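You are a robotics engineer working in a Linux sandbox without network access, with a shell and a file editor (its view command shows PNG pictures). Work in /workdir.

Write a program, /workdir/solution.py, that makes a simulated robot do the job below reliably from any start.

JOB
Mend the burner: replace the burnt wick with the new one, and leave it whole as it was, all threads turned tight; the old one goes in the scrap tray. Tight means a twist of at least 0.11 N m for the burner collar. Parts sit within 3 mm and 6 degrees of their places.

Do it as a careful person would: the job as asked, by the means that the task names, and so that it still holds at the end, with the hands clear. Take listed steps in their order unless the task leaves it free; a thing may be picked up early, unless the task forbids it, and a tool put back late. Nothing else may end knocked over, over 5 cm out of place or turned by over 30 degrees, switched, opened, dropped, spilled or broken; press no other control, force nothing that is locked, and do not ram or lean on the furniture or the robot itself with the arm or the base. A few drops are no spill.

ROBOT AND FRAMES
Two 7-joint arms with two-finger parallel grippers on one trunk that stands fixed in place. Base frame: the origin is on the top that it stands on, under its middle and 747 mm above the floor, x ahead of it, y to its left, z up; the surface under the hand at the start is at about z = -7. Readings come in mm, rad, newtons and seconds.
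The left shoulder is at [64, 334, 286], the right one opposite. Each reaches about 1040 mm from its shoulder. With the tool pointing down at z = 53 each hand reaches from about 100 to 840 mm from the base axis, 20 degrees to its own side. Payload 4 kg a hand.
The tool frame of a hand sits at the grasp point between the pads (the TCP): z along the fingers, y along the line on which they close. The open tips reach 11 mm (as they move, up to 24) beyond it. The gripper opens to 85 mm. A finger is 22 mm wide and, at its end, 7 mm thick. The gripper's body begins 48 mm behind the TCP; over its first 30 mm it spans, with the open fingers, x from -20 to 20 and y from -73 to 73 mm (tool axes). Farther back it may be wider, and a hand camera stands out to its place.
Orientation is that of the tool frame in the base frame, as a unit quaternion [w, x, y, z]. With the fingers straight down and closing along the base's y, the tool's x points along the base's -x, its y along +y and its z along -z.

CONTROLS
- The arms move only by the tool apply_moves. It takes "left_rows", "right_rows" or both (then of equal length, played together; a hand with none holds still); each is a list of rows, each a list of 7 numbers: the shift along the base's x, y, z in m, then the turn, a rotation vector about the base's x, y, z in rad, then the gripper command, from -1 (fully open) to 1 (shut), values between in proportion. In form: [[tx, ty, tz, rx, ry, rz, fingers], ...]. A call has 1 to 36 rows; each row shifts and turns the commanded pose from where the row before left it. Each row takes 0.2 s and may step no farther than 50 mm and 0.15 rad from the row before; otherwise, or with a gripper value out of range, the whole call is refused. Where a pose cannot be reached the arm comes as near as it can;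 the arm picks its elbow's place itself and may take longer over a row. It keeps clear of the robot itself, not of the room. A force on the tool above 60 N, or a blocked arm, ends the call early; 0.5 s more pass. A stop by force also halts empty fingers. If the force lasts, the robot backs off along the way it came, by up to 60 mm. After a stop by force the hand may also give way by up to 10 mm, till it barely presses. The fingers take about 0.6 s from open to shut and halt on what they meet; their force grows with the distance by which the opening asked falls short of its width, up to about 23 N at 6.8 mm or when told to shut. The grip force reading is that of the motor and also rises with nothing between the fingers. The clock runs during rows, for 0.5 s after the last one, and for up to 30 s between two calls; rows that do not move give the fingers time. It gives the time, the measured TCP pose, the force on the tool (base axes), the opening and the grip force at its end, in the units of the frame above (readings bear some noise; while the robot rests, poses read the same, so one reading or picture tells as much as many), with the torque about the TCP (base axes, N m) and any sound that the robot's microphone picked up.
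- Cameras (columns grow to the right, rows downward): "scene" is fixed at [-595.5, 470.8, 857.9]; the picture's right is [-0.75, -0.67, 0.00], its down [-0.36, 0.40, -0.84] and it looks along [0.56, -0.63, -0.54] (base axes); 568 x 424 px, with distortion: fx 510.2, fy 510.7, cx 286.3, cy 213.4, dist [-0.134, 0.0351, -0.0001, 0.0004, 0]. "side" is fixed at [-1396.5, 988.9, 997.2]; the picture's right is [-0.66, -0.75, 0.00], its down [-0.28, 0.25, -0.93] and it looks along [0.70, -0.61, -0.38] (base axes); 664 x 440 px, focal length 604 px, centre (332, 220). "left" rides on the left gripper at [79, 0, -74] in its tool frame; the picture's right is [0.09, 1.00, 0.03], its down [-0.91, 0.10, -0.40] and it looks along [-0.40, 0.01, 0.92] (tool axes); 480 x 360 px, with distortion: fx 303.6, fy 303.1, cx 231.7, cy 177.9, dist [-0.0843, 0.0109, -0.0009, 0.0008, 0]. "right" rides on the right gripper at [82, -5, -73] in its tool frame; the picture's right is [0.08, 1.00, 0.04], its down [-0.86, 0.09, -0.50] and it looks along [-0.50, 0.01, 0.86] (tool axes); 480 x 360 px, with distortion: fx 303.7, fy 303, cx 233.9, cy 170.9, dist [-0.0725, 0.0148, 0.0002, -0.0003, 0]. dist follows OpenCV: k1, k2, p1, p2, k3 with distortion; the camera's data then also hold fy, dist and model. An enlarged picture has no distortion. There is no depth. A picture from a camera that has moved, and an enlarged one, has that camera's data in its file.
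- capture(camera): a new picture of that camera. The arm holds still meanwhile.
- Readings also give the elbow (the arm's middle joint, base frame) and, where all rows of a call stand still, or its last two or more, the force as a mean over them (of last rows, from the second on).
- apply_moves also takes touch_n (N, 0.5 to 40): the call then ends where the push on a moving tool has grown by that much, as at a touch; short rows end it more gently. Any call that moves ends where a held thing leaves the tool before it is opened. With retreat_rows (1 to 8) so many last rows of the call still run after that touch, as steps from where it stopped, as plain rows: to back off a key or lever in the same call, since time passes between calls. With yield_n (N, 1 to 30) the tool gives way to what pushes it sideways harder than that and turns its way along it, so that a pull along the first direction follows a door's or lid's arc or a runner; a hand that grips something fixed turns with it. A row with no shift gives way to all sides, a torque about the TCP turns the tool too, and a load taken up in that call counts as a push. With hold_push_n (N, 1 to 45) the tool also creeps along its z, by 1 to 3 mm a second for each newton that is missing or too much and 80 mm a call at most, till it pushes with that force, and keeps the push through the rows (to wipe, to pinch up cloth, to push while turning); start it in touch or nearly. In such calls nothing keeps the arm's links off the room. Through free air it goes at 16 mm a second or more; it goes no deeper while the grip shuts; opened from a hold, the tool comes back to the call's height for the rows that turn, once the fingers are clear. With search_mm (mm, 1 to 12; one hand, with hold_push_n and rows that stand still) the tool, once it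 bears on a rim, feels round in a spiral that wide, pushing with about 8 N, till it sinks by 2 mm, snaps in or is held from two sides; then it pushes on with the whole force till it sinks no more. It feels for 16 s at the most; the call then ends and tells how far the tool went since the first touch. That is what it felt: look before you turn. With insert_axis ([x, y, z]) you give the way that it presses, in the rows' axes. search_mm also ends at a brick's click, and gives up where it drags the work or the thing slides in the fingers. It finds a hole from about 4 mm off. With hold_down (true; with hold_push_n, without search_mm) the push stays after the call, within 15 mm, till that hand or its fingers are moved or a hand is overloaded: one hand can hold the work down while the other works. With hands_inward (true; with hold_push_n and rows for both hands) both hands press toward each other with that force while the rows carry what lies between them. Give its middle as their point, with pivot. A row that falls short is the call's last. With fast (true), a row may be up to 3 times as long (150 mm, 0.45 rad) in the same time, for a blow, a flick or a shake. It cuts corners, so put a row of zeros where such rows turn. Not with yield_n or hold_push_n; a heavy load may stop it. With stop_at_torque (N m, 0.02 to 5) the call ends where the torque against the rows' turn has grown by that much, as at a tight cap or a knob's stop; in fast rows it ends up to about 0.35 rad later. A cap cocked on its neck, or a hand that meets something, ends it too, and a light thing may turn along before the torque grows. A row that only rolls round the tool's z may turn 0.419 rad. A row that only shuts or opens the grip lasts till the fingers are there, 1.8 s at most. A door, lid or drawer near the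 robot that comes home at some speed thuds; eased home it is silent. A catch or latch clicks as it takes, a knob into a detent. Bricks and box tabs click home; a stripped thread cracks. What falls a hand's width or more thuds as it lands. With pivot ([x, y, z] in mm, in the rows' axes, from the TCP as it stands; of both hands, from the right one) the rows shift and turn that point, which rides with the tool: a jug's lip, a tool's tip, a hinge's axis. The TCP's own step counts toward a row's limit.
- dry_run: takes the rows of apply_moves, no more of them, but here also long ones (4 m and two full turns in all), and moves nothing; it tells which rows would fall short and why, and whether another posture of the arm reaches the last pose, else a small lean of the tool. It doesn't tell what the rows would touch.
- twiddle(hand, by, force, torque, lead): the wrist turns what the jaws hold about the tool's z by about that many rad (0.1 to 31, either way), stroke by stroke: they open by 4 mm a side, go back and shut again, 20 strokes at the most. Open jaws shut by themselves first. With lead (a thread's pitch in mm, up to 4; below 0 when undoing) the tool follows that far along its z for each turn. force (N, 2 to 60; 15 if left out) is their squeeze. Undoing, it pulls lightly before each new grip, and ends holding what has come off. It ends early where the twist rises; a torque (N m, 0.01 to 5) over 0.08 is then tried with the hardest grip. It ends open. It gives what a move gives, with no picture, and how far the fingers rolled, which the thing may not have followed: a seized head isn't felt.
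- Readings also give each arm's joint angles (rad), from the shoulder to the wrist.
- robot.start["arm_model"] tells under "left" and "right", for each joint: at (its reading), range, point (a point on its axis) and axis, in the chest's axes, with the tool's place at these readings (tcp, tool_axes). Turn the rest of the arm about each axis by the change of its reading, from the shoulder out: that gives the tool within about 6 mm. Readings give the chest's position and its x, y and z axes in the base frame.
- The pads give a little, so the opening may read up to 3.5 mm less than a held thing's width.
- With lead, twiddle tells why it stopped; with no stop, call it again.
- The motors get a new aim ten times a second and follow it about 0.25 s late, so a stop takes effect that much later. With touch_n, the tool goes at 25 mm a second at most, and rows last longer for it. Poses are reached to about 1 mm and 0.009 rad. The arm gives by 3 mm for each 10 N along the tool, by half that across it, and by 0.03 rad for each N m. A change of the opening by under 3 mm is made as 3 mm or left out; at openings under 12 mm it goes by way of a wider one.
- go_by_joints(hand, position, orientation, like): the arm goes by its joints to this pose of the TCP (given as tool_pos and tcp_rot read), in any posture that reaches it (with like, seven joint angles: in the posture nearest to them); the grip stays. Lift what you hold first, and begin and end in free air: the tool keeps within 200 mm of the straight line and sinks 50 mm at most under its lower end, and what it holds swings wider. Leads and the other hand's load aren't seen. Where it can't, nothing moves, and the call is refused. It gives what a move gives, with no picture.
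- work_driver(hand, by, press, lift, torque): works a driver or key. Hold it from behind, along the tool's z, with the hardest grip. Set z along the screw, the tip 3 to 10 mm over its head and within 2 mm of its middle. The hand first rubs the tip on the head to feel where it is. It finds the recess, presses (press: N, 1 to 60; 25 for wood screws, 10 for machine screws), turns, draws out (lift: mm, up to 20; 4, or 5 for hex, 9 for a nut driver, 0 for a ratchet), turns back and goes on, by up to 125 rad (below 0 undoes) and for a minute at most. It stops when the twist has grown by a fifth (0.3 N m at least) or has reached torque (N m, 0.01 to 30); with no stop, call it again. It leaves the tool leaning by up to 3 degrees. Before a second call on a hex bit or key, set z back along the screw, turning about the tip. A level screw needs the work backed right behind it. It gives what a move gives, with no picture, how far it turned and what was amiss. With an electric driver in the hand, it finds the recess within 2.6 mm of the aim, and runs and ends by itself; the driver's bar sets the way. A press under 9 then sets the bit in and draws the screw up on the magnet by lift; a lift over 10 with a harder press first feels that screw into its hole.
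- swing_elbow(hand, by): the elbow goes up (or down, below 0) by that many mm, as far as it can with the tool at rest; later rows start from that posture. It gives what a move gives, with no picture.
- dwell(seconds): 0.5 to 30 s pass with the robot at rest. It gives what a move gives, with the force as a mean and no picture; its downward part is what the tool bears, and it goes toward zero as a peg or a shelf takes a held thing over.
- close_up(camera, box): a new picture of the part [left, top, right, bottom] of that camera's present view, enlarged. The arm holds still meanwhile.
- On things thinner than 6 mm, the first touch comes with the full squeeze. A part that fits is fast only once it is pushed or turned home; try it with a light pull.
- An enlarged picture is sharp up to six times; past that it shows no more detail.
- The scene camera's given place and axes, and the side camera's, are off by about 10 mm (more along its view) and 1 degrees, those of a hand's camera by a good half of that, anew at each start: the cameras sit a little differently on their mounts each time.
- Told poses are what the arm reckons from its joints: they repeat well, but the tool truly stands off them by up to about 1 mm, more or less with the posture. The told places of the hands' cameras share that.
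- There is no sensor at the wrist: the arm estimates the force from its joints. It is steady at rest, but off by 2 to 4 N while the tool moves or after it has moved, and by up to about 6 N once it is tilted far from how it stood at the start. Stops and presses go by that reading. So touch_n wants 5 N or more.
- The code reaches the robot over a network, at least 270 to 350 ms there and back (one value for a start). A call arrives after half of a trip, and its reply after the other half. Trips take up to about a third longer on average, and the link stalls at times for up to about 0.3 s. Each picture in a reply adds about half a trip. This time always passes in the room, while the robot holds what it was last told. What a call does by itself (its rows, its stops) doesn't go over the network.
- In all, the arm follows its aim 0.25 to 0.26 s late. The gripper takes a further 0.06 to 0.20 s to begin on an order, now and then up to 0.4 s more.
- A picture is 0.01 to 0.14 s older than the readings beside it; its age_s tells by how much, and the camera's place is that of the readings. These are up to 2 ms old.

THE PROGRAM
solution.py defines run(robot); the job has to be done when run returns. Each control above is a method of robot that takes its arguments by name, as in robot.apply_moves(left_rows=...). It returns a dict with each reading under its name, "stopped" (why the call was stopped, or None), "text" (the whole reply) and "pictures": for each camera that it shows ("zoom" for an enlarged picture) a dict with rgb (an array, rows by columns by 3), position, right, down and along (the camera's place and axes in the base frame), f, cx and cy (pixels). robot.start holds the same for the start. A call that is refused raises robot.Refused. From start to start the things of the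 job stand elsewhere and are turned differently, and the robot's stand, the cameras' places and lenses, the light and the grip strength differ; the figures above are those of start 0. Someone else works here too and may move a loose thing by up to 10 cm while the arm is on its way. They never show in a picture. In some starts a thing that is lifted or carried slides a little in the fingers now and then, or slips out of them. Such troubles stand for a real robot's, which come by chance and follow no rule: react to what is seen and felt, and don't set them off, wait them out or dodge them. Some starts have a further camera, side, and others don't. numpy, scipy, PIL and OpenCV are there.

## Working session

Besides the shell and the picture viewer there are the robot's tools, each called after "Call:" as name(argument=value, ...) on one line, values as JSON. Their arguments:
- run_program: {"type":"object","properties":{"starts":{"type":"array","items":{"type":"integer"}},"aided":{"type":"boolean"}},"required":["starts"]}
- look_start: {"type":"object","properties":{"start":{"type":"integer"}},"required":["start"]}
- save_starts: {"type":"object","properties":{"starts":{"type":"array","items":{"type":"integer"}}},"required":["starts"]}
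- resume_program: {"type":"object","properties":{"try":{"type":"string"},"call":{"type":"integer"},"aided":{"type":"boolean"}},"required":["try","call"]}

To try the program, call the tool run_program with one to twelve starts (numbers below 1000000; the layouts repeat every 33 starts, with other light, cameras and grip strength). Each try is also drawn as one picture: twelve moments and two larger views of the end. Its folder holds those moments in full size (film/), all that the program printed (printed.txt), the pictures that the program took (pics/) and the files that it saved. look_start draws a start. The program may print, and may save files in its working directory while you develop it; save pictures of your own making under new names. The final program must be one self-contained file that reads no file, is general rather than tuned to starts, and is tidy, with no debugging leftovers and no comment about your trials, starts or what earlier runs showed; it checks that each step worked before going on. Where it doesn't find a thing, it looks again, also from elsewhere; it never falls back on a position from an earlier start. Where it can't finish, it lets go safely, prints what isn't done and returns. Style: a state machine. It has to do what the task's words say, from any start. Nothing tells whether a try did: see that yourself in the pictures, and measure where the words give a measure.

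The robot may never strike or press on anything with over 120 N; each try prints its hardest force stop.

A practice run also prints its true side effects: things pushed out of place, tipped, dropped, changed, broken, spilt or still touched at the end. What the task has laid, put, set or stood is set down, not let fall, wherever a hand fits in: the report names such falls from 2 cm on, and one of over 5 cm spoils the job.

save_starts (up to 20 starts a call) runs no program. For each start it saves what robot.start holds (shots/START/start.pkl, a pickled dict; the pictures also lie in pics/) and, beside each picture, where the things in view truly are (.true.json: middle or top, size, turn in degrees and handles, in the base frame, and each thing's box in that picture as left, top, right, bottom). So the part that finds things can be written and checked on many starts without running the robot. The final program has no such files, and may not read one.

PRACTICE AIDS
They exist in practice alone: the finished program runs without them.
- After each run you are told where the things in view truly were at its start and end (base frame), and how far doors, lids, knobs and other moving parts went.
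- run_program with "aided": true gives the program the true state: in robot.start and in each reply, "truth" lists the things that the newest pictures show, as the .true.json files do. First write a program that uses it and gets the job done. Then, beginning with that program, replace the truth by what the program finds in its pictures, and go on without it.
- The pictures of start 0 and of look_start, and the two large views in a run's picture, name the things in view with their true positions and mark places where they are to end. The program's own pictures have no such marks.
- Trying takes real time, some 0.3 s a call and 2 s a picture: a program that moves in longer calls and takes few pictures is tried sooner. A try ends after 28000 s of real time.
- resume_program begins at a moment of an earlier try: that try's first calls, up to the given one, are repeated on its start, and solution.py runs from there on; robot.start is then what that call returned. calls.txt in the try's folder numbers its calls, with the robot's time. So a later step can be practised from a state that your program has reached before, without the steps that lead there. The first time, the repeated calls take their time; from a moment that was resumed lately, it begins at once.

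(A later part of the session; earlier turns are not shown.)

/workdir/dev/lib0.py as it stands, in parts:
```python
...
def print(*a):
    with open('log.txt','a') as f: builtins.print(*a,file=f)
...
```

```bash
cd /workdir && ls && ls dev dev/src && cat dev/src/a_head.py && cat dev/kin_test.py
```

```text
dev
mont.py
pics
runs
shots
solution.py
start0
tab.py
dev:
e1.py
e2.py
e3.py
kin_test.py
lib0.py
lib1.py
src

dev/src:
a_head.py
"""Mend the spirit burner: change its burnt wick for the new one.

Lengths are in mm and angles in rad, in the base frame unless said otherwise.
"""
import itertools

import cv2
import numpy as np
from scipy import ndimage
from scipy.spatial import cKDTree
from scipy.spatial.transform import Rotation

UP = np.array([0.0, 0.0, 1.0])


class Setback(Exception):
    """A step did not work; the state machine looks again and has another try."""


class Slipped(Setback):
    """The held thing has left the fingers."""


# ---------------------------------------------------------------- geometry

def unit(v):
    return v / np.maximum(np.linalg.norm(v, axis=-1, keepdims=True), 1e-9)


def norm(v):
    return np.linalg.norm(v, axis=-1)


def wrap(angle):
    return (angle + np.pi) % (2 * np.pi) - np.pi


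def rot(vector):
    return Rotation.from_rotvec(vector).as_matrix()


def rotvec(matrix):
    return Rotation.from_matrix(matrix).as_rotvec()


def rot_z(a):
    c, s = np.cos(a), np.sin(a)
    return np.array([[c, -s, 0.0], [s, c, 0.0], [0.0, 0.0, 1.0]])


def rot_y(a):
    c, s = np.cos(a), np.sin(a)
    return np.array([[c, 0.0, s], [0.0, 1.0, 0.0], [-s, 0.0, c]])


def heading(azimuth):
    return np.array([np.cos(azimuth), np.sin(azimuth), 0.0])


def azimuth_of(v):
    return np.arctan2(v[1], v[0])


def angle_between(a, b):
    return np.arctan2(norm(np.cross(a, b)), a @ b)


def swing(a, b):
    """The shortest turn that takes direction a to direction b."""
    return rot(unit(np.cross(a, b)) * angle_between(a, b))


def tool_down(azimuth, pitch=0.0):
    """Fingers down with the camera towards azimuth; pitch swings the fingers that way."""
    return rot_z(azimuth) @ rot_y(-pitch) @ np.diag([1.0, -1.0, -1.0])
exec(open('dev/src/a_head.py').read())
import pickle
class K:
    def __init__(s,start,name):
        m=start['arm_model'][name];P=np.array(m['point'])+start['chest position']
        s.shoulder=np.r_[P[0,:2],P[1,2]]
        s.L=[norm(P[3]-P[1]),norm(P[5]-P[3]),norm(np.array(m['tcp'])+start['chest position']-P[5])]
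        sd=1 if name=='left' else -1
        s.sign=np.array([-sd,1,sd,1,sd,1,sd])
    def fk(s,q):
        a=q*s.sign;R=rot_z(a[0])@rot_y(a[1]);e=s.shoulder+R[:,2]*s.L[0]
        R=R@rot_z(a[2])@rot_y(a[3]);w=e+R[:,2]*s.L[1]
        R=R@rot_z(a[4])@rot_y(a[5])@rot_z(a[6]-np.pi/2)
        return e,w,w+R[:,2]*s.L[2],R
for n in (0,1,4,21,22,30):
    d=pickle.load(open(f'shots/{n}/start.pkl','rb'))
    for h in('left','right'):
        k=K(d,h);e,w,p,R=k.fk(np.array(d[h+'_joint angles']));q=d[h+'_tcp_rot']
        Rt=Rotation.from_quat(np.roll(q,-1)).as_matrix();c=d['pictures'][h]
        print(n,h,np.round(k.L),np.round(p-d[h+'_tool_pos'],1),np.round(rotvec(R@Rt.T),3),'cam',np.round(Rt.T@(c['position']-d[h+'_tool_pos'])),np.round(Rt.T@c['along'],2),np.round(Rt.T@c['right'],2),c['f'],c['rgb'].shape)
```

```bash
cd /workdir && cat dev/lib0.py && cat dev/lib1.py && cat dev/e3.py && cat tab.py && cat mont.py && ls runs
```

```text
import numpy as np, cv2, pickle
from scipy.spatial.transform import Rotation as Rot
np.set_printoptions(precision=2,suppress=True,linewidth=200)
def q2R(q): return Rot.from_quat([q[1],q[2],q[3],q[0]]).as_matrix()
def rv(v): return Rot.from_rotvec(v).as_matrix()
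def down(yaw):
    c,s=np.cos(yaw),np.sin(yaw)
    return np.array([[c,s,0],[s,-c,0],[0,0,-1.]])
def project(pic,P):
    P=np.atleast_2d(P)-pic['position']
    z=P@pic['along'];x=P@pic['right']/z;y=P@pic['down']/z
    if 'dist' in pic:
        k1,k2,p1,p2,k3=pic['dist'];r=x*x+y*y;k=1+k1*r+k2*r*r
        x,y=x*k+2*p1*x*y+p2*(r+2*x*x),y*k+p1*(r+2*y*y)+2*p2*x*y
    return np.c_[pic['f']*x+pic['cx'],pic.get('fy',pic['f'])*y+pic['cy']]
class B:
    def __init__(s,robot):
        s.r=robot;s.last=dict(robot.start);s.g={h:1-2*s.last[h+'_finger_gap']/85.2 for h in('left','right')}
        s.g={h:max(-1,v) for h,v in s.g.items()}
        s.T={};s.pics={};s.take(robot.start);s.n=0
    def take(s,r):
        s.last.update(r)
        for t in r.get('truth') or []: s.T[t['name']]=t
        s.pics.update(r.get('pictures') or {})
        return r
    def pose(s,h): return np.array(s.last[h+'_tool_pos']),q2R(s.last[h+'_tcp_rot'])
    def rep(s,h,tag=''):
        l=s.last
        print(tag,'t',l['time'],'p',l[h+'_tool_pos'],'q',l[h+'_tcp_rot'],'F',l[h+'_contact_force'],'T',l[h+'_ft_torque'],'gap',l[h+'_finger_gap'],l[h+'_gripper_force'],'j',np.round(l[h+'_joint angles'],2),'stop',l['stopped'])
    def rows(s,h,rows,**k):
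        return s.take(s.r.apply_moves(**{h+'_rows':[[float(x) for x in r] for r in rows]},**k))
    def go(s,h,p,R=None,step=40,ang=0.13,tag='go',**k):
        p0,R0=s.pose(h)
        d=np.array(p)-p0; w=np.zeros(3) if R is None else Rot.from_matrix(R@R0.T).as_rotvec()
        n=int(max(1,np.ceil(np.linalg.norm(d)/step),np.ceil(np.linalg.norm(w)/ang)))
        rows=[[*(d/n/1000),*(w/n),s.g[h]]]*n
        while rows:
            r=s.rows(h,rows[:36],**k);rows=rows[36:]
            if r['stopped']:break
        s.rep(h,f'{tag} {np.round(p,1)}');return r
    def grip(s,h,gap,n=1):
        s.g[h]=float(np.clip(1-2*gap/85,-1,1))
        r=s.rows(h,[[0]*6+[s.g[h]]]*n);s.rep(h,f'grip {gap}');return r
    def cap(s,c): return s.take(s.r.capture(camera=c))['pictures'][c]
    def zoom(s,c,P,mm,fresh=False):
        pic=s.cap(c) if fresh or c not in s.pics else s.pics[c]
        u,v=project(pic,P)[0];z=(np.array(P)-pic['position'])@pic['along']
        H,W=pic['rgb'].shape[:2]
        hh=min(max(mm/2*pic['f']/z,H/12),H/2);hw=hh*W/H
        u=np.clip(u,hw,W-hw);v=np.clip(v,hh,H-hh)
        return s.take(s.r.close_up(camera=c,box=[int(u-hw),int(v-hh),int(u+hw),int(v+hh)]))['pictures']['zoom']
    def truth(s,*names):
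        for n in names or ('burner jar','burner collar','burnt wick','new wick','wind guard','snuffer cap'):
            t=s.T.get(n)
            if t: print('   truth',n,t['centre'],'yaw',t['yaw'],'tilt',t['tilt'],t['foot_top_z'])
import builtins
def print(*a):
    with open('log.txt','a') as f: builtins.print(*a,file=f)
def last(r): print('   >>',[l for l in r['text'].split('\n') if not l.startswith(('left_','right_','chest','time'))])
def tr(b,tag=''):
    j=b.T['burner jar'];c=b.T['burner collar'];l=b.last;h='right'
    print(tag,'t',l['time'],'p',l[h+'_tool_pos'],'F',l[h+'_contact_force'],'Tz',l[h+'_ft_torque'][2],'gap',l[h+'_finger_gap'],'| jar',j['centre'],j['yaw'],j['tilt'],'collar',c['centre'],c['foot_top_z'],c['yaw'],c['tilt'],'rel',(c['yaw']-j['yaw'])%360,l['stopped'] or '')
class C(B):
    def __init__(s,robot):
        B.__init__(s,robot);s.cmd={h:s.pose(h) for h in('left','right')};s.rel=0
    def rows(s,h,rows,**k):
        r=B.rows(s,h,rows,**k);p,R=s.cmd[h]
        for w in rows: p=p+1000*np.array(w[:3]);R=rv(w[3:6])@R
        if r['stopped']: p,R=s.pose(h)
        s.cmd[h]=(p,R);return r
    def sync(s,h): s.cmd[h]=(s.pose(h)[0],s.cmd[h][1])
    def go(s,h,p,R=None,step=40,ang=0.13,tag='go',**k):
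        p0,R0=s.cmd[h]
        d=np.array(p)-p0; w=np.zeros(3) if R is None else Rot.from_matrix(R@R0.T).as_rotvec()
        n=int(max(1,np.ceil(np.linalg.norm(d)/step),np.ceil(np.linalg.norm(w)/ang)))
        rows=[[*(d/n/1000),*(w/n),s.g[h]]]*n
        while rows:
            r=s.rows(h,rows[:36],**k);rows=rows[36:]
            if r['stopped']:break
        if np.linalg.norm(s.pose(h)[0]-p)>2 and not k: s.rep(h,f'{tag} {np.round(p,1)}');last(r)
        return r
    def grip(s,h,gap,n=1):
        s.g[h]=float(np.clip(1-2*gap/85,-1,1))
        return s.rows(h,[[0]*6+[s.g[h]]]*n)
    def turn(s,h,a,n,wait=0,**k):
        return s.rows(h,[[0,0,0,0,0,0,s.g[h]]]*wait+[[0,0,0,0,0,a/n,s.g[h]]]*n,**k)
    def tr(s,h,tag=''):
        j=s.T['burner jar'];c=s.T['burner collar'];l=s.last
        s.rel+=(c['yaw']-j['yaw']-s.rel+180)%360-180
        print(tag,'p',l[h+'_tool_pos'],'F',l[h+'_contact_force'][2],'Tz',l[h+'_ft_torque'][2],'gap',l[h+'_finger_gap'],'| jar',j['centre'],j['yaw'],'col',c['foot_top_z'],c['tilt'],'rel',s.rel,(l['stopped'] or '')[:70],[x for x in l['text'].split('\n') if 'sound' in x or 'hear' in x])
    def at(s,n): return np.array(s.T[n]['centre'][:2])
def run(robot):
    b=C(robot)
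    J=b.T['burner jar'];c=b.at('burner jar');z0=J['foot_top_z'][0];S=J['size'][2]/70
    h='right' if c[1]<-500 else 'left'
    base=np.array([60,330 if h=='left' else -330])
    if h=='left': b.go('right',[350,-620,380])
    u=(base-c)/np.linalg.norm(base-c);y0=np.arctan2(u[1],u[0])+(-0.9)
    R=down(y0)
    b.go(h,[*c,340],R);b.grip(h,35)
    b.go(h,[*c,z0+120.5*S+10],R,step=20);b.grip(h,0)
    b.go(h,[*c,z0+120.5*S+62],R,step=10)
    pc=c+u*70
    b.go(h,[*pc,z0+120.5*S+62],R,step=20)
    b.go(h,[*pc,z0+45.5*S+11],R,step=20);b.grip(h,35)
    b.go(h,[*pc,z0+170],R);b.grip(h,75);b.go(h,[*c,z0+170],R)
    b.go(h,[*c,z0+97*S+0],R,step=20);b.grip(h,50*S-4)
    b.go(h,[*c,z0+97*S+70],R,step=10);b.go(h,[*pc,z0+97*S+70],R,step=20)
    b.go(h,[*pc,z0+43*S+1],R,step=20);b.grip(h,75)
    b.go(h,[*pc,z0+160],R);b.go(h,[*c,z0+150],R);b.cap(h);c=b.at('burner jar')
    zg=z0+63*S+24
    def side(a,n,F,wait=4,tag='side',parts=1,dz=0):
        c=b.at('burner jar');b.go(h,[*c,zg+dz],step=20);b.grip(h,0)
        for i in range(parts): b.turn(h,a/parts,n,wait if i==0 else 1,hold_push_n=F);b.tr(h,f'{tag} {F} {a}')
        b.rows(h,[[0]*6+[1]]*4,hold_push_n=1);b.grip(h,45);b.sync(h)
    b.grip(h,45);b.turn(h,1.5,5);b.tr(h,f'S {S} start');print('gripforce')
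    side(-0.3,4,12);print(b.last[h+'_gripper_force'])
    def tip(a,n,F,gap,parts):
        c=b.at('burner jar');b.go(h,[*c,z0+75*S+26],step=20);b.grip(h,gap)
        for i in range(parts): b.turn(h,a/parts,n,7 if i==0 else 1,hold_push_n=F);b.tr(h,f'tip {F} {a} {gap}')
        b.rows(h,[[0]*6+[b.g[h]]]*8,hold_push_n=1);b.rows(h,[[0,0,.001,0,0,0,b.g[h]]]);b.tr(h,'eased');b.grip(h,45);b.sync(h)
    tip(-0.9,4,30,0,3)
    tip(0.9,4,36,0,3)
    b.go(h,[*b.at('burner jar'),zg+15]);b.turn(h,-1.2,4)
    for k in range(3):
        side(4.4,6,6,parts=2,dz=k)
        if k<2: b.turn(h,-4.4,11)
    c=b.at('burner collar');b.go(h,[*c,zg+3]);b.grip(h,0);b.go(h,[*c,zg+50],step=10);b.tr(h,'lifted')
    b.go(h,[*c,zg+8],step=10);b.tr(h,'lowered');b.go(h,[*c,zg-3],step=2,touch_n=5);b.tr(h,'touch')
    for i in range(4): b.turn(h,-1.1,4,3,hold_push_n=6);b.tr(h,'on')
    b.rows(h,[[0]*6+[1]]*4,hold_push_n=1);b.grip(h,45);b.sync(h)
    for k in range(2):
        b.go(h,[*b.at('burner jar'),zg+3]);b.turn(h,4.4,11)
        side(-4.4,4,6,parts=4,dz=1-k)
    b.go(h,[*b.at('burner jar'),zg+3]);b.turn(h,3,11)
    side(-0.3,4,12)
    tip(-0.9,4,30,0,3)
    b.go(h,[*c,z0+250]);b.tr(h,'end')
import json,glob,pickle
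import numpy as np
names=set()
import sys
for s in map(int,sys.argv[1:]):
    T={}
    for f in glob.glob(f'shots/{s}/pics/*.true.json'):
        for t in json.load(open(f))['things']:
            T[t['name']]=t; names.add(t['name'])
    d=pickle.load(open(f'shots/{s}/start.pkl','rb'))
    print(s, list(d['pictures']), d['pictures']['scene']['position'], 'L',d['left_tool_pos'],'R',d['right_tool_pos'])
    for n in ['burner jar','wind guard','snuffer cap','new wick','wick stand','scrap tray','leaflet','burner collar','burnt wick']:
        if n in T:
            t=T[n]; print('    ',n,{k:v for k,v in t.items() if k not in('name','box')})
print(names)
import sys
from PIL import Image, ImageDraw
def mont(files,out,cols=3,scale=1.0,labels=None):
    ims=[Image.open(f).convert('RGB') for f in files]
    w=int(max(i.width for i in ims)*scale);h=int(max(i.height for i in ims)*scale)
    rows=(len(ims)+cols-1)//cols
    M=Image.new('RGB',(w*cols,h*rows))
    for k,i in enumerate(ims):
        s=min(w/i.width,h/i.height)
        i=i.resize((int(i.width*s),int(i.height*s)),Image.LANCZOS)
        ImageDraw.Draw(i).text((3,3),labels[k] if labels else '/'.join(files[k].split('/')[-3:]),fill=(255,255,0))
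        M.paste(i,((k%cols)*w,(k//cols)*h))
    M.save(out)
if __name__=='__main__':
    mont(sys.argv[4:],sys.argv[1],int(sys.argv[2]),float(sys.argv[3]))
002_start1
004_start0
006_start2
007_start2
008_start2
009_start2
010_start2
011_start2
012_start2
013_start2
014_start2
015_start14
015_start20
015_start5
```

View /workdir/start0/pics/000_scene.png

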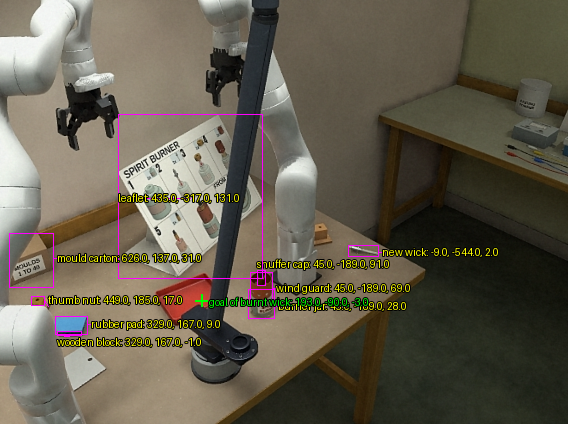

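```bash
cd /workdir && sed -i 's/a\[6\]-np.pi\/2/a[6]-np.pi/' dev/kin_test.py && python dev/kin_test.py; ls runs/006_start2 runs/006_start2/pics runs/011_start2/pics | head -120; python -c "
import pickle
d=pickle.load(open('shots/0/start.pkl','rb'))
print(d['arm_model']); print({k:v for k,v in d['pictures']['left'].items() if k!='rgb'})
print([k for k in d])"; cat shots/0/pics/*scene.true.json | head -c 3500
```

```text
0 left [421. 314. 310.] [0.6 1.3 0. ] [ 0.001  0.001 -0.   ] cam [ 80.   1. -74.] [-0.4   0.01  0.92] [0.09 1.   0.03] 303.6 (360, 480, 3)
0 right [421. 314. 310.] [-15.3  -0.1   4.1] [ 0.001  0.001 -0.001] cam [ 82.  -6. -72.] [-0.5   0.01  0.87] [0.08 1.   0.04] 303.7 (360, 480, 3)
1 left [421. 314. 310.] [ 0.4  0.1 -0.3] [-0.001  0.    -0.001] cam [ 82.  -1. -76.] [-0.45  0.04  0.89] [ 0.05  1.   -0.03] 306.5 (360, 480, 3)
1 right [421. 314. 310.] [-5.6  1.3  0.9] [ 0.    -0.001 -0.001] cam [ 79.   2. -76.] [-0.41  0.04  0.91] [-0.    1.   -0.05] 370.4 (360, 480, 3)
4 left [421. 314. 310.] [ 2.2 -0.1 -1.3] [ 0.001  0.    -0.001] cam [ 82.  -3. -75.] [-0.35 -0.02  0.93] [-0.06  1.    0.  ] 347.7 (360, 480, 3)
4 right [421. 314. 310.] [-3.3  3.6  2.7] [-0.002 -0.001  0.   ] cam [ 78.   3. -79.] [-0.47  0.04  0.88] [-0.07  0.99 -0.08] 357.7 (360, 480, 3)
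21 left [421. 314. 310.] [-8.  -1.6  1.7] [-0.001  0.     0.001] cam [ 81.   3. -75.] [-0.46 -0.02  0.89] [0.03 1.   0.04] 359.8 (360, 480, 3)
21 right [421. 315. 310.] [ 1.2 -1.2  0.5] [-0.001  0.    -0.   ] cam [ 82.  -7. -75.] [-0.47 -0.04  0.88] [0.05 1.   0.07] 303.1 (360, 480, 3)
22 left [421. 314. 310.] [ 3.5 -2.1 -3.5] [ 0.    -0.    -0.001] cam [ 82.  -2. -77.] [-0.5  -0.    0.87] [-0.07  1.   -0.04] 349.7 (360, 480, 3)
22 right [421. 314. 310.] [-8.6  1.5  2.5] [ 0.001 -0.001  0.002] cam [ 77.  -0. -74.] [-0.49  0.06  0.87] [ 0.09  1.   -0.02] 322.9 (360, 480, 3)
30 left [421. 314. 310.] [16.5 -1.7 -5.9] [-0.001 -0.001 -0.001] cam [ 81.   8. -79.] [-0.36  0.03  0.93] [-0.01  1.   -0.04] 355.5 (360, 480, 3)
30 right [421. 314. 310.] [ 5.1  0.9 -0.4] [ 0.002  0.001 -0.002] cam [ 75.   0. -73.] [-0.45  0.06  0.89] [ 0.08  1.   -0.02] 326.1 (360, 480, 3)
runs/006_start2:
calls.txt
film
film.png
pics
printed.txt
solution.py

runs/006_start2/pics:
000_left.json
000_left.png
000_right.json
000_right.png
000_scene.json
000_scene.png
000_side.json
000_side.png
002_zoom.json
002_zoom.png
003_right.json
003_right.png
004_zoom.json
004_zoom.png
008_right.json
008_right.png
009_zoom.json
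009_zoom.png
011_zoom.json
011_zoom.png
015_right.json
015_right.png
016_zoom.json
016_zoom.png
026_right.json
026_right.png
030_right.json
030_right.png
031_zoom.json
031_zoom.png
035_zoom.json
035_zoom.png
044_right.json
044_right.png
045_zoom.json
045_zoom.png

runs/011_start2/pics:
046_right.json
046_right.png
047_right.json
047_right.png
081_scene.json
081_scene.png
082_zoom.json
082_zoom.png
083_right.json
083_right.png
084_zoom.json
084_zoom.png
{'left': {'at': [0.7922, 0.60563, 0.0651, 0.82519, -0.03718, 1.71269, 2.39738], 'range': [[-3.05433, 3.05433], [-2.19911, 2.19911], [-3.05433, 3.05433], [0.03491, 2.53073], [-3.05433, 3.05433], [-2.04204, 2.04204], [-3.05433, 3.05433]], 'point': [[60.0, 330.0, -128.3], [63.8, 333.8, 0.0], [152.5, 253.0, 173.0], [232.3, 163.0, 345.7], [379.8, 18.5, 374.7], [456.9, -52.6, 389.6], [456.7, -52.6, 222.2]], 'axis': [[0.0, 0.0, -1.0], [0.7119, 0.7022, 0.0], [0.3998, -0.4053, 0.8221], [0.6729, 0.7388, 0.037], [0.7285, -0.6705, 0.1404], [0.6772, 0.7358, 0.0002], [-0.0006, 0.0008, -1.0]], 'slides': [False, False, False, False, False, False, False], 'tcp': [456.6, -52.5, 80.1], 'tool_axes': [[-1.0, -0.0002, 0.0006], [-0.0002, 1.0, 0.0008], [-0.0006, 0.0008, -1.0]]}, 'right': {'at': [0.60406, 0.33912, 1.34757, 1.51756, -0.33074, 1.54514, -2.40175], 'range': [[-3.05433, 3.05433], [-2.19911, 2.19911], [-3.05433, 3.05433], [0.03491, 2.53073], [-3.05433, 3.05433], [-2.04204, 2.04204], [-3.05433, 3.05433]], 'point': [[60.0, -330.0, -128.3], [63.1, -334.4, 0.0], [124.3, -299.9, 198.4], [185.9, -255.7, 394.8], [344.0, -391.4, 387.8], [422.4, -462.6, 385.3], [422.9, -462.7, 217.9]], 'axis': [[0.0, 0.0, 1.0], [-0.568, 0.823, 0.0], [-0.2738, -0.189, -0.943], [0.6311, 0.7046, -0.3244], [-0.7393, 0.673, 0.0234], [0.6731, 0.7395, 0.0003], [-0.0019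, 0.0013, 1.0]], 'slides': [False, False, False, False, False, False, False], 'tcp': [423.1, -462.9, 75.8], 'tool_axes': [[-1.0, -0.0014, -0.0019], [-0.0014, 1.0, -0.0013], [0.0019, -0.0013, -1.0]]}}
{'position': array([376.2, -51.7, 439.5]), 'right': array([-0.0925,  0.9953, -0.0305]), 'down': array([0.9111, 0.0969, 0.4007]), 'along': array([ 0.4016,  0.0093, -0.9157]), 'f': 303.6, 'cx': 231.7, 'cy': 177.9, 'fy': 303.1, 'dist': array([-0.0843,  0.0109, -0.0009,  0.0008,  0.    ]), 'model': 'radial', 'age_s': 0.034}
['stopped', 'text', 'time', 'left_tool_pos', 'left_tcp_rot', 'left_contact_force', 'left_ft_torque', 'left_finger_gap', 'left_gripper_force', 'left_joint angles', 'left_elbow', 'right_tool_pos', 'right_tcp_rot', 'right_contact_force', 'right_ft_torque', 'right_finger_gap', 'right_gripper_force', 'right_joint angles', 'right_elbow', 'chest position', 'chest axes', 'pictures', 'arm_model']
{"time_s": 0.0, "things": [{"name": "burner jar", "centre": [45.0, -189.0, 28.0], "size": [60.0, 60.0, 70.0], "yaw": -104.0, "tilt": 0, "foot_top_z": [-7.0, 63.0], "box": [248, 289, 274, 318]}, {"name": "new wick", "centre": [-9.0, -544.0, 2.0], "size": [22.0, 22.0, 86.0], "yaw": 118.0, "tilt": 82, "foot_top_z": [-14.0, 19.0], "box": [348, 245, 378, 256]}, {"name": "wind guard", "centre": [45.0, -189.0, 69.0], "size": [50.0, 50.0, 43.0], "yaw": -104.0, "tilt": 0, "foot_top_z": [47.0, 90.0], "box": [250, 272, 272, 300]}, {"name": "snuffer cap", "centre": [45.0, -189.0, 91.0], "size": [19.0, 19.0, 45.0], "yaw": -104.0, "tilt": 0, "foot_top_z": [68.0, 114.0], "box": [257, 270, 265, 285]}, {"name": "scrap tray", "top": [193.0, -90.0, -3.0], "size": [131.0, 108.0], "yaw": -104.0}, {"name": "leaflet", "centre": [435.0, -317.0, 131.0], "size": [434.0, 199.0, 274.0], "yaw": -77.0, "tilt":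 0, "foot_top_z": [-7.0, 268.0], "box": [118, 114, 262, 278]}, {"name": "mould carton", "centre": [626.0, 137.0, 31.0], "size": [121.0, 93.0, 75.0], "yaw": -100.0, "tilt": 0, "foot_top_z": [-7.0, 68.0], "box": [9, 233, 53, 287]}, {"name": "thumb nut", "centre": [449.0, 185.0, 17.0], "size": [29.0, 29.0, 15.0], "yaw": -41.0, "tilt": 0, "foot_top_z": [9.0, 24.0], "box": [31, 296, 44, 305]}, {"name": "rubber pad", "centre": [329.0, 167.0, 9.0], "size": [47.0, 73.0, 7.0], "yaw": -44.0, "tilt": 0, "foot_top_z": [5.0, 12.0], "box": [55, 316, 87, 334]}, {"name": "thumb nut", "centre": [413.0, 216.0, 17.0], "size": [29.0, 29.0, 15.0], "yaw": -41.0, "tilt": 0, "foot_top_z": [9.0, 24.0]}, {"name": "wooden block", "centre": [329.0, 167.0, -1.0], "size": [31.0, 58.0, 12.0], "yaw": -44.0, "tilt": 0, "foot_top_z": [-7.0, 5.0], "box": [57, 331, 81, 335]}]}
```

```bash
cd /workdir && P=runs/006_start2/pics && python mont.py pics/m1.png 4 1.0 $P/002_zoom.png $P/003_right.png $P/004_zoom.png $P/008_right.png $P/009_zoom.png $P/011_zoom.png $P/015_right.png $P/016_zoom.png $P/026_right.png $P/030_right.png $P/031_zoom.png $P/035_zoom.png && python -c "
from PIL import Image
print(Image.open('pics/m1.png').size, Image.open('runs/006_start2/pics/004_zoom.png').size)"
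```

```text
(2272, 1263) (480, 358)
```

View /workdir/pics/m1.png

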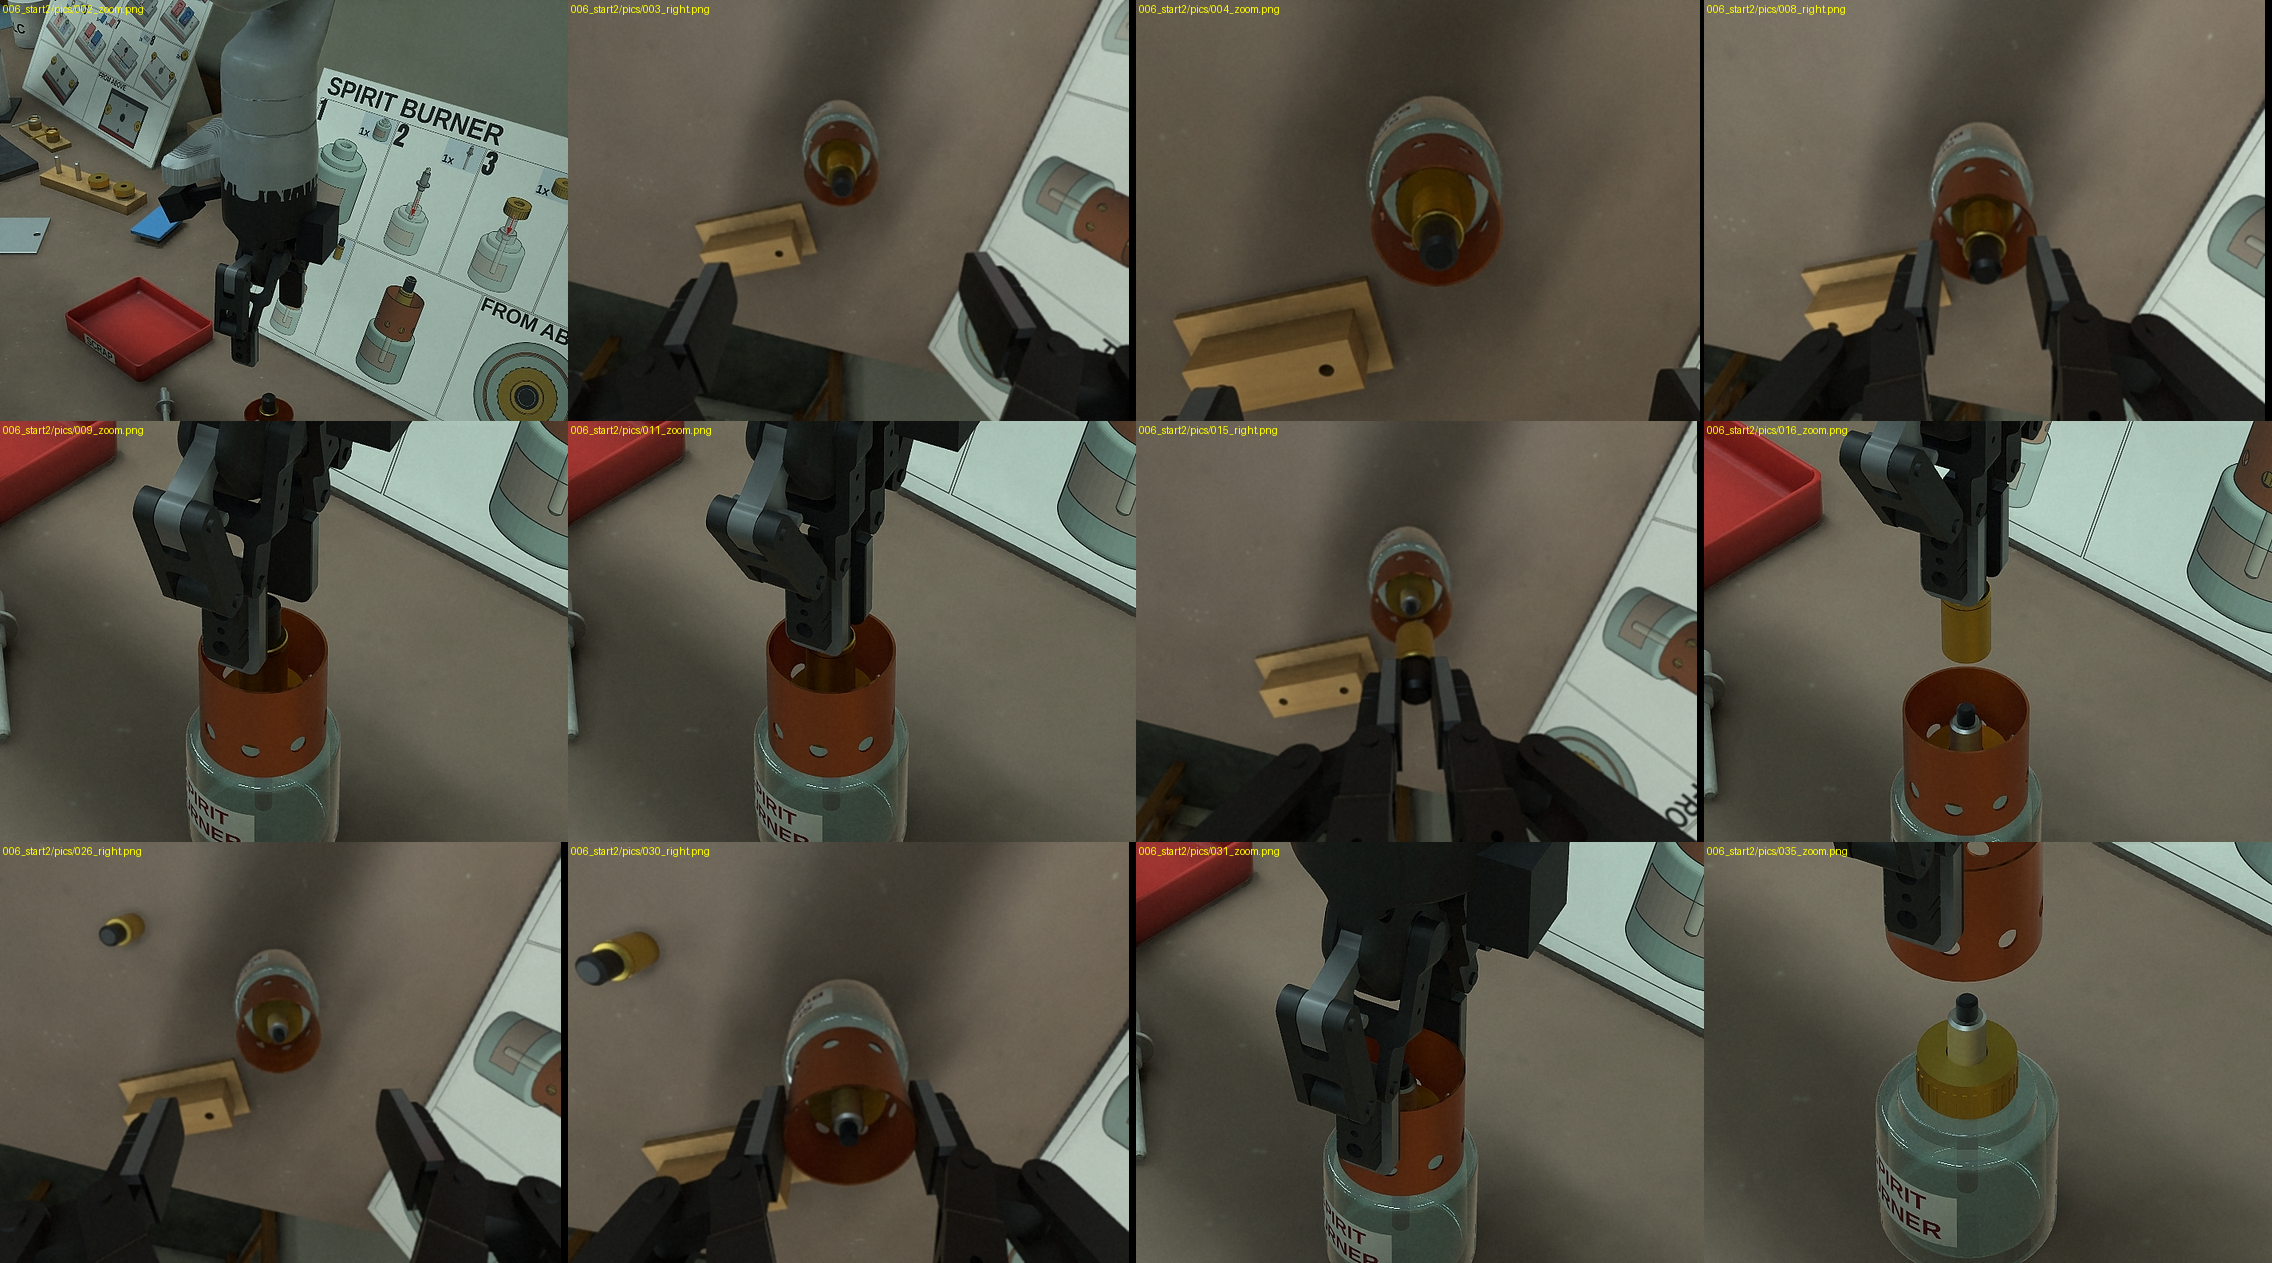

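```bash
cd /workdir && cat > dev/pole.py <<'E'
exec(open('dev/lib0.py').read().split('import builtins')[0])
import sys
ims=[]
for n,c in [(0,'side'),(1,'scene'),(3,'scene'),(7,'scene'),(8,'scene'),(16,'scene'),(17,'scene'),(21,'scene'),(23,'scene')]:
    d=pickle.load(open(f'shots/{n}/start.pkl','rb'));p=d['pictures'][c]
    im=cv2.resize(p['rgb'][...,::-1].copy(),(640,460))
    print(n,c,p['position'])
    ims.append(im)
cv2.imwrite('pics/m1.png',np.vstack([np.hstack(ims[i:i+3]) for i in (0,3,6)]))
E
python dev/pole.py
```

```text
0 side [-1396.5   988.9   997.2]
1 scene [-660.3  636.5 1286.8]
3 scene [-227.   445.5  715.4]
7 scene [-291.9  353.  1197.6]
8 scene [-166.4  341.1  884.4]
16 scene [-123.1  353.6  874. ]
17 scene [-370.2  178.4 1153.8]
21 scene [ 110.6 1174.6  897.1]
23 scene [ 282.3 -685.7  721.9]
```

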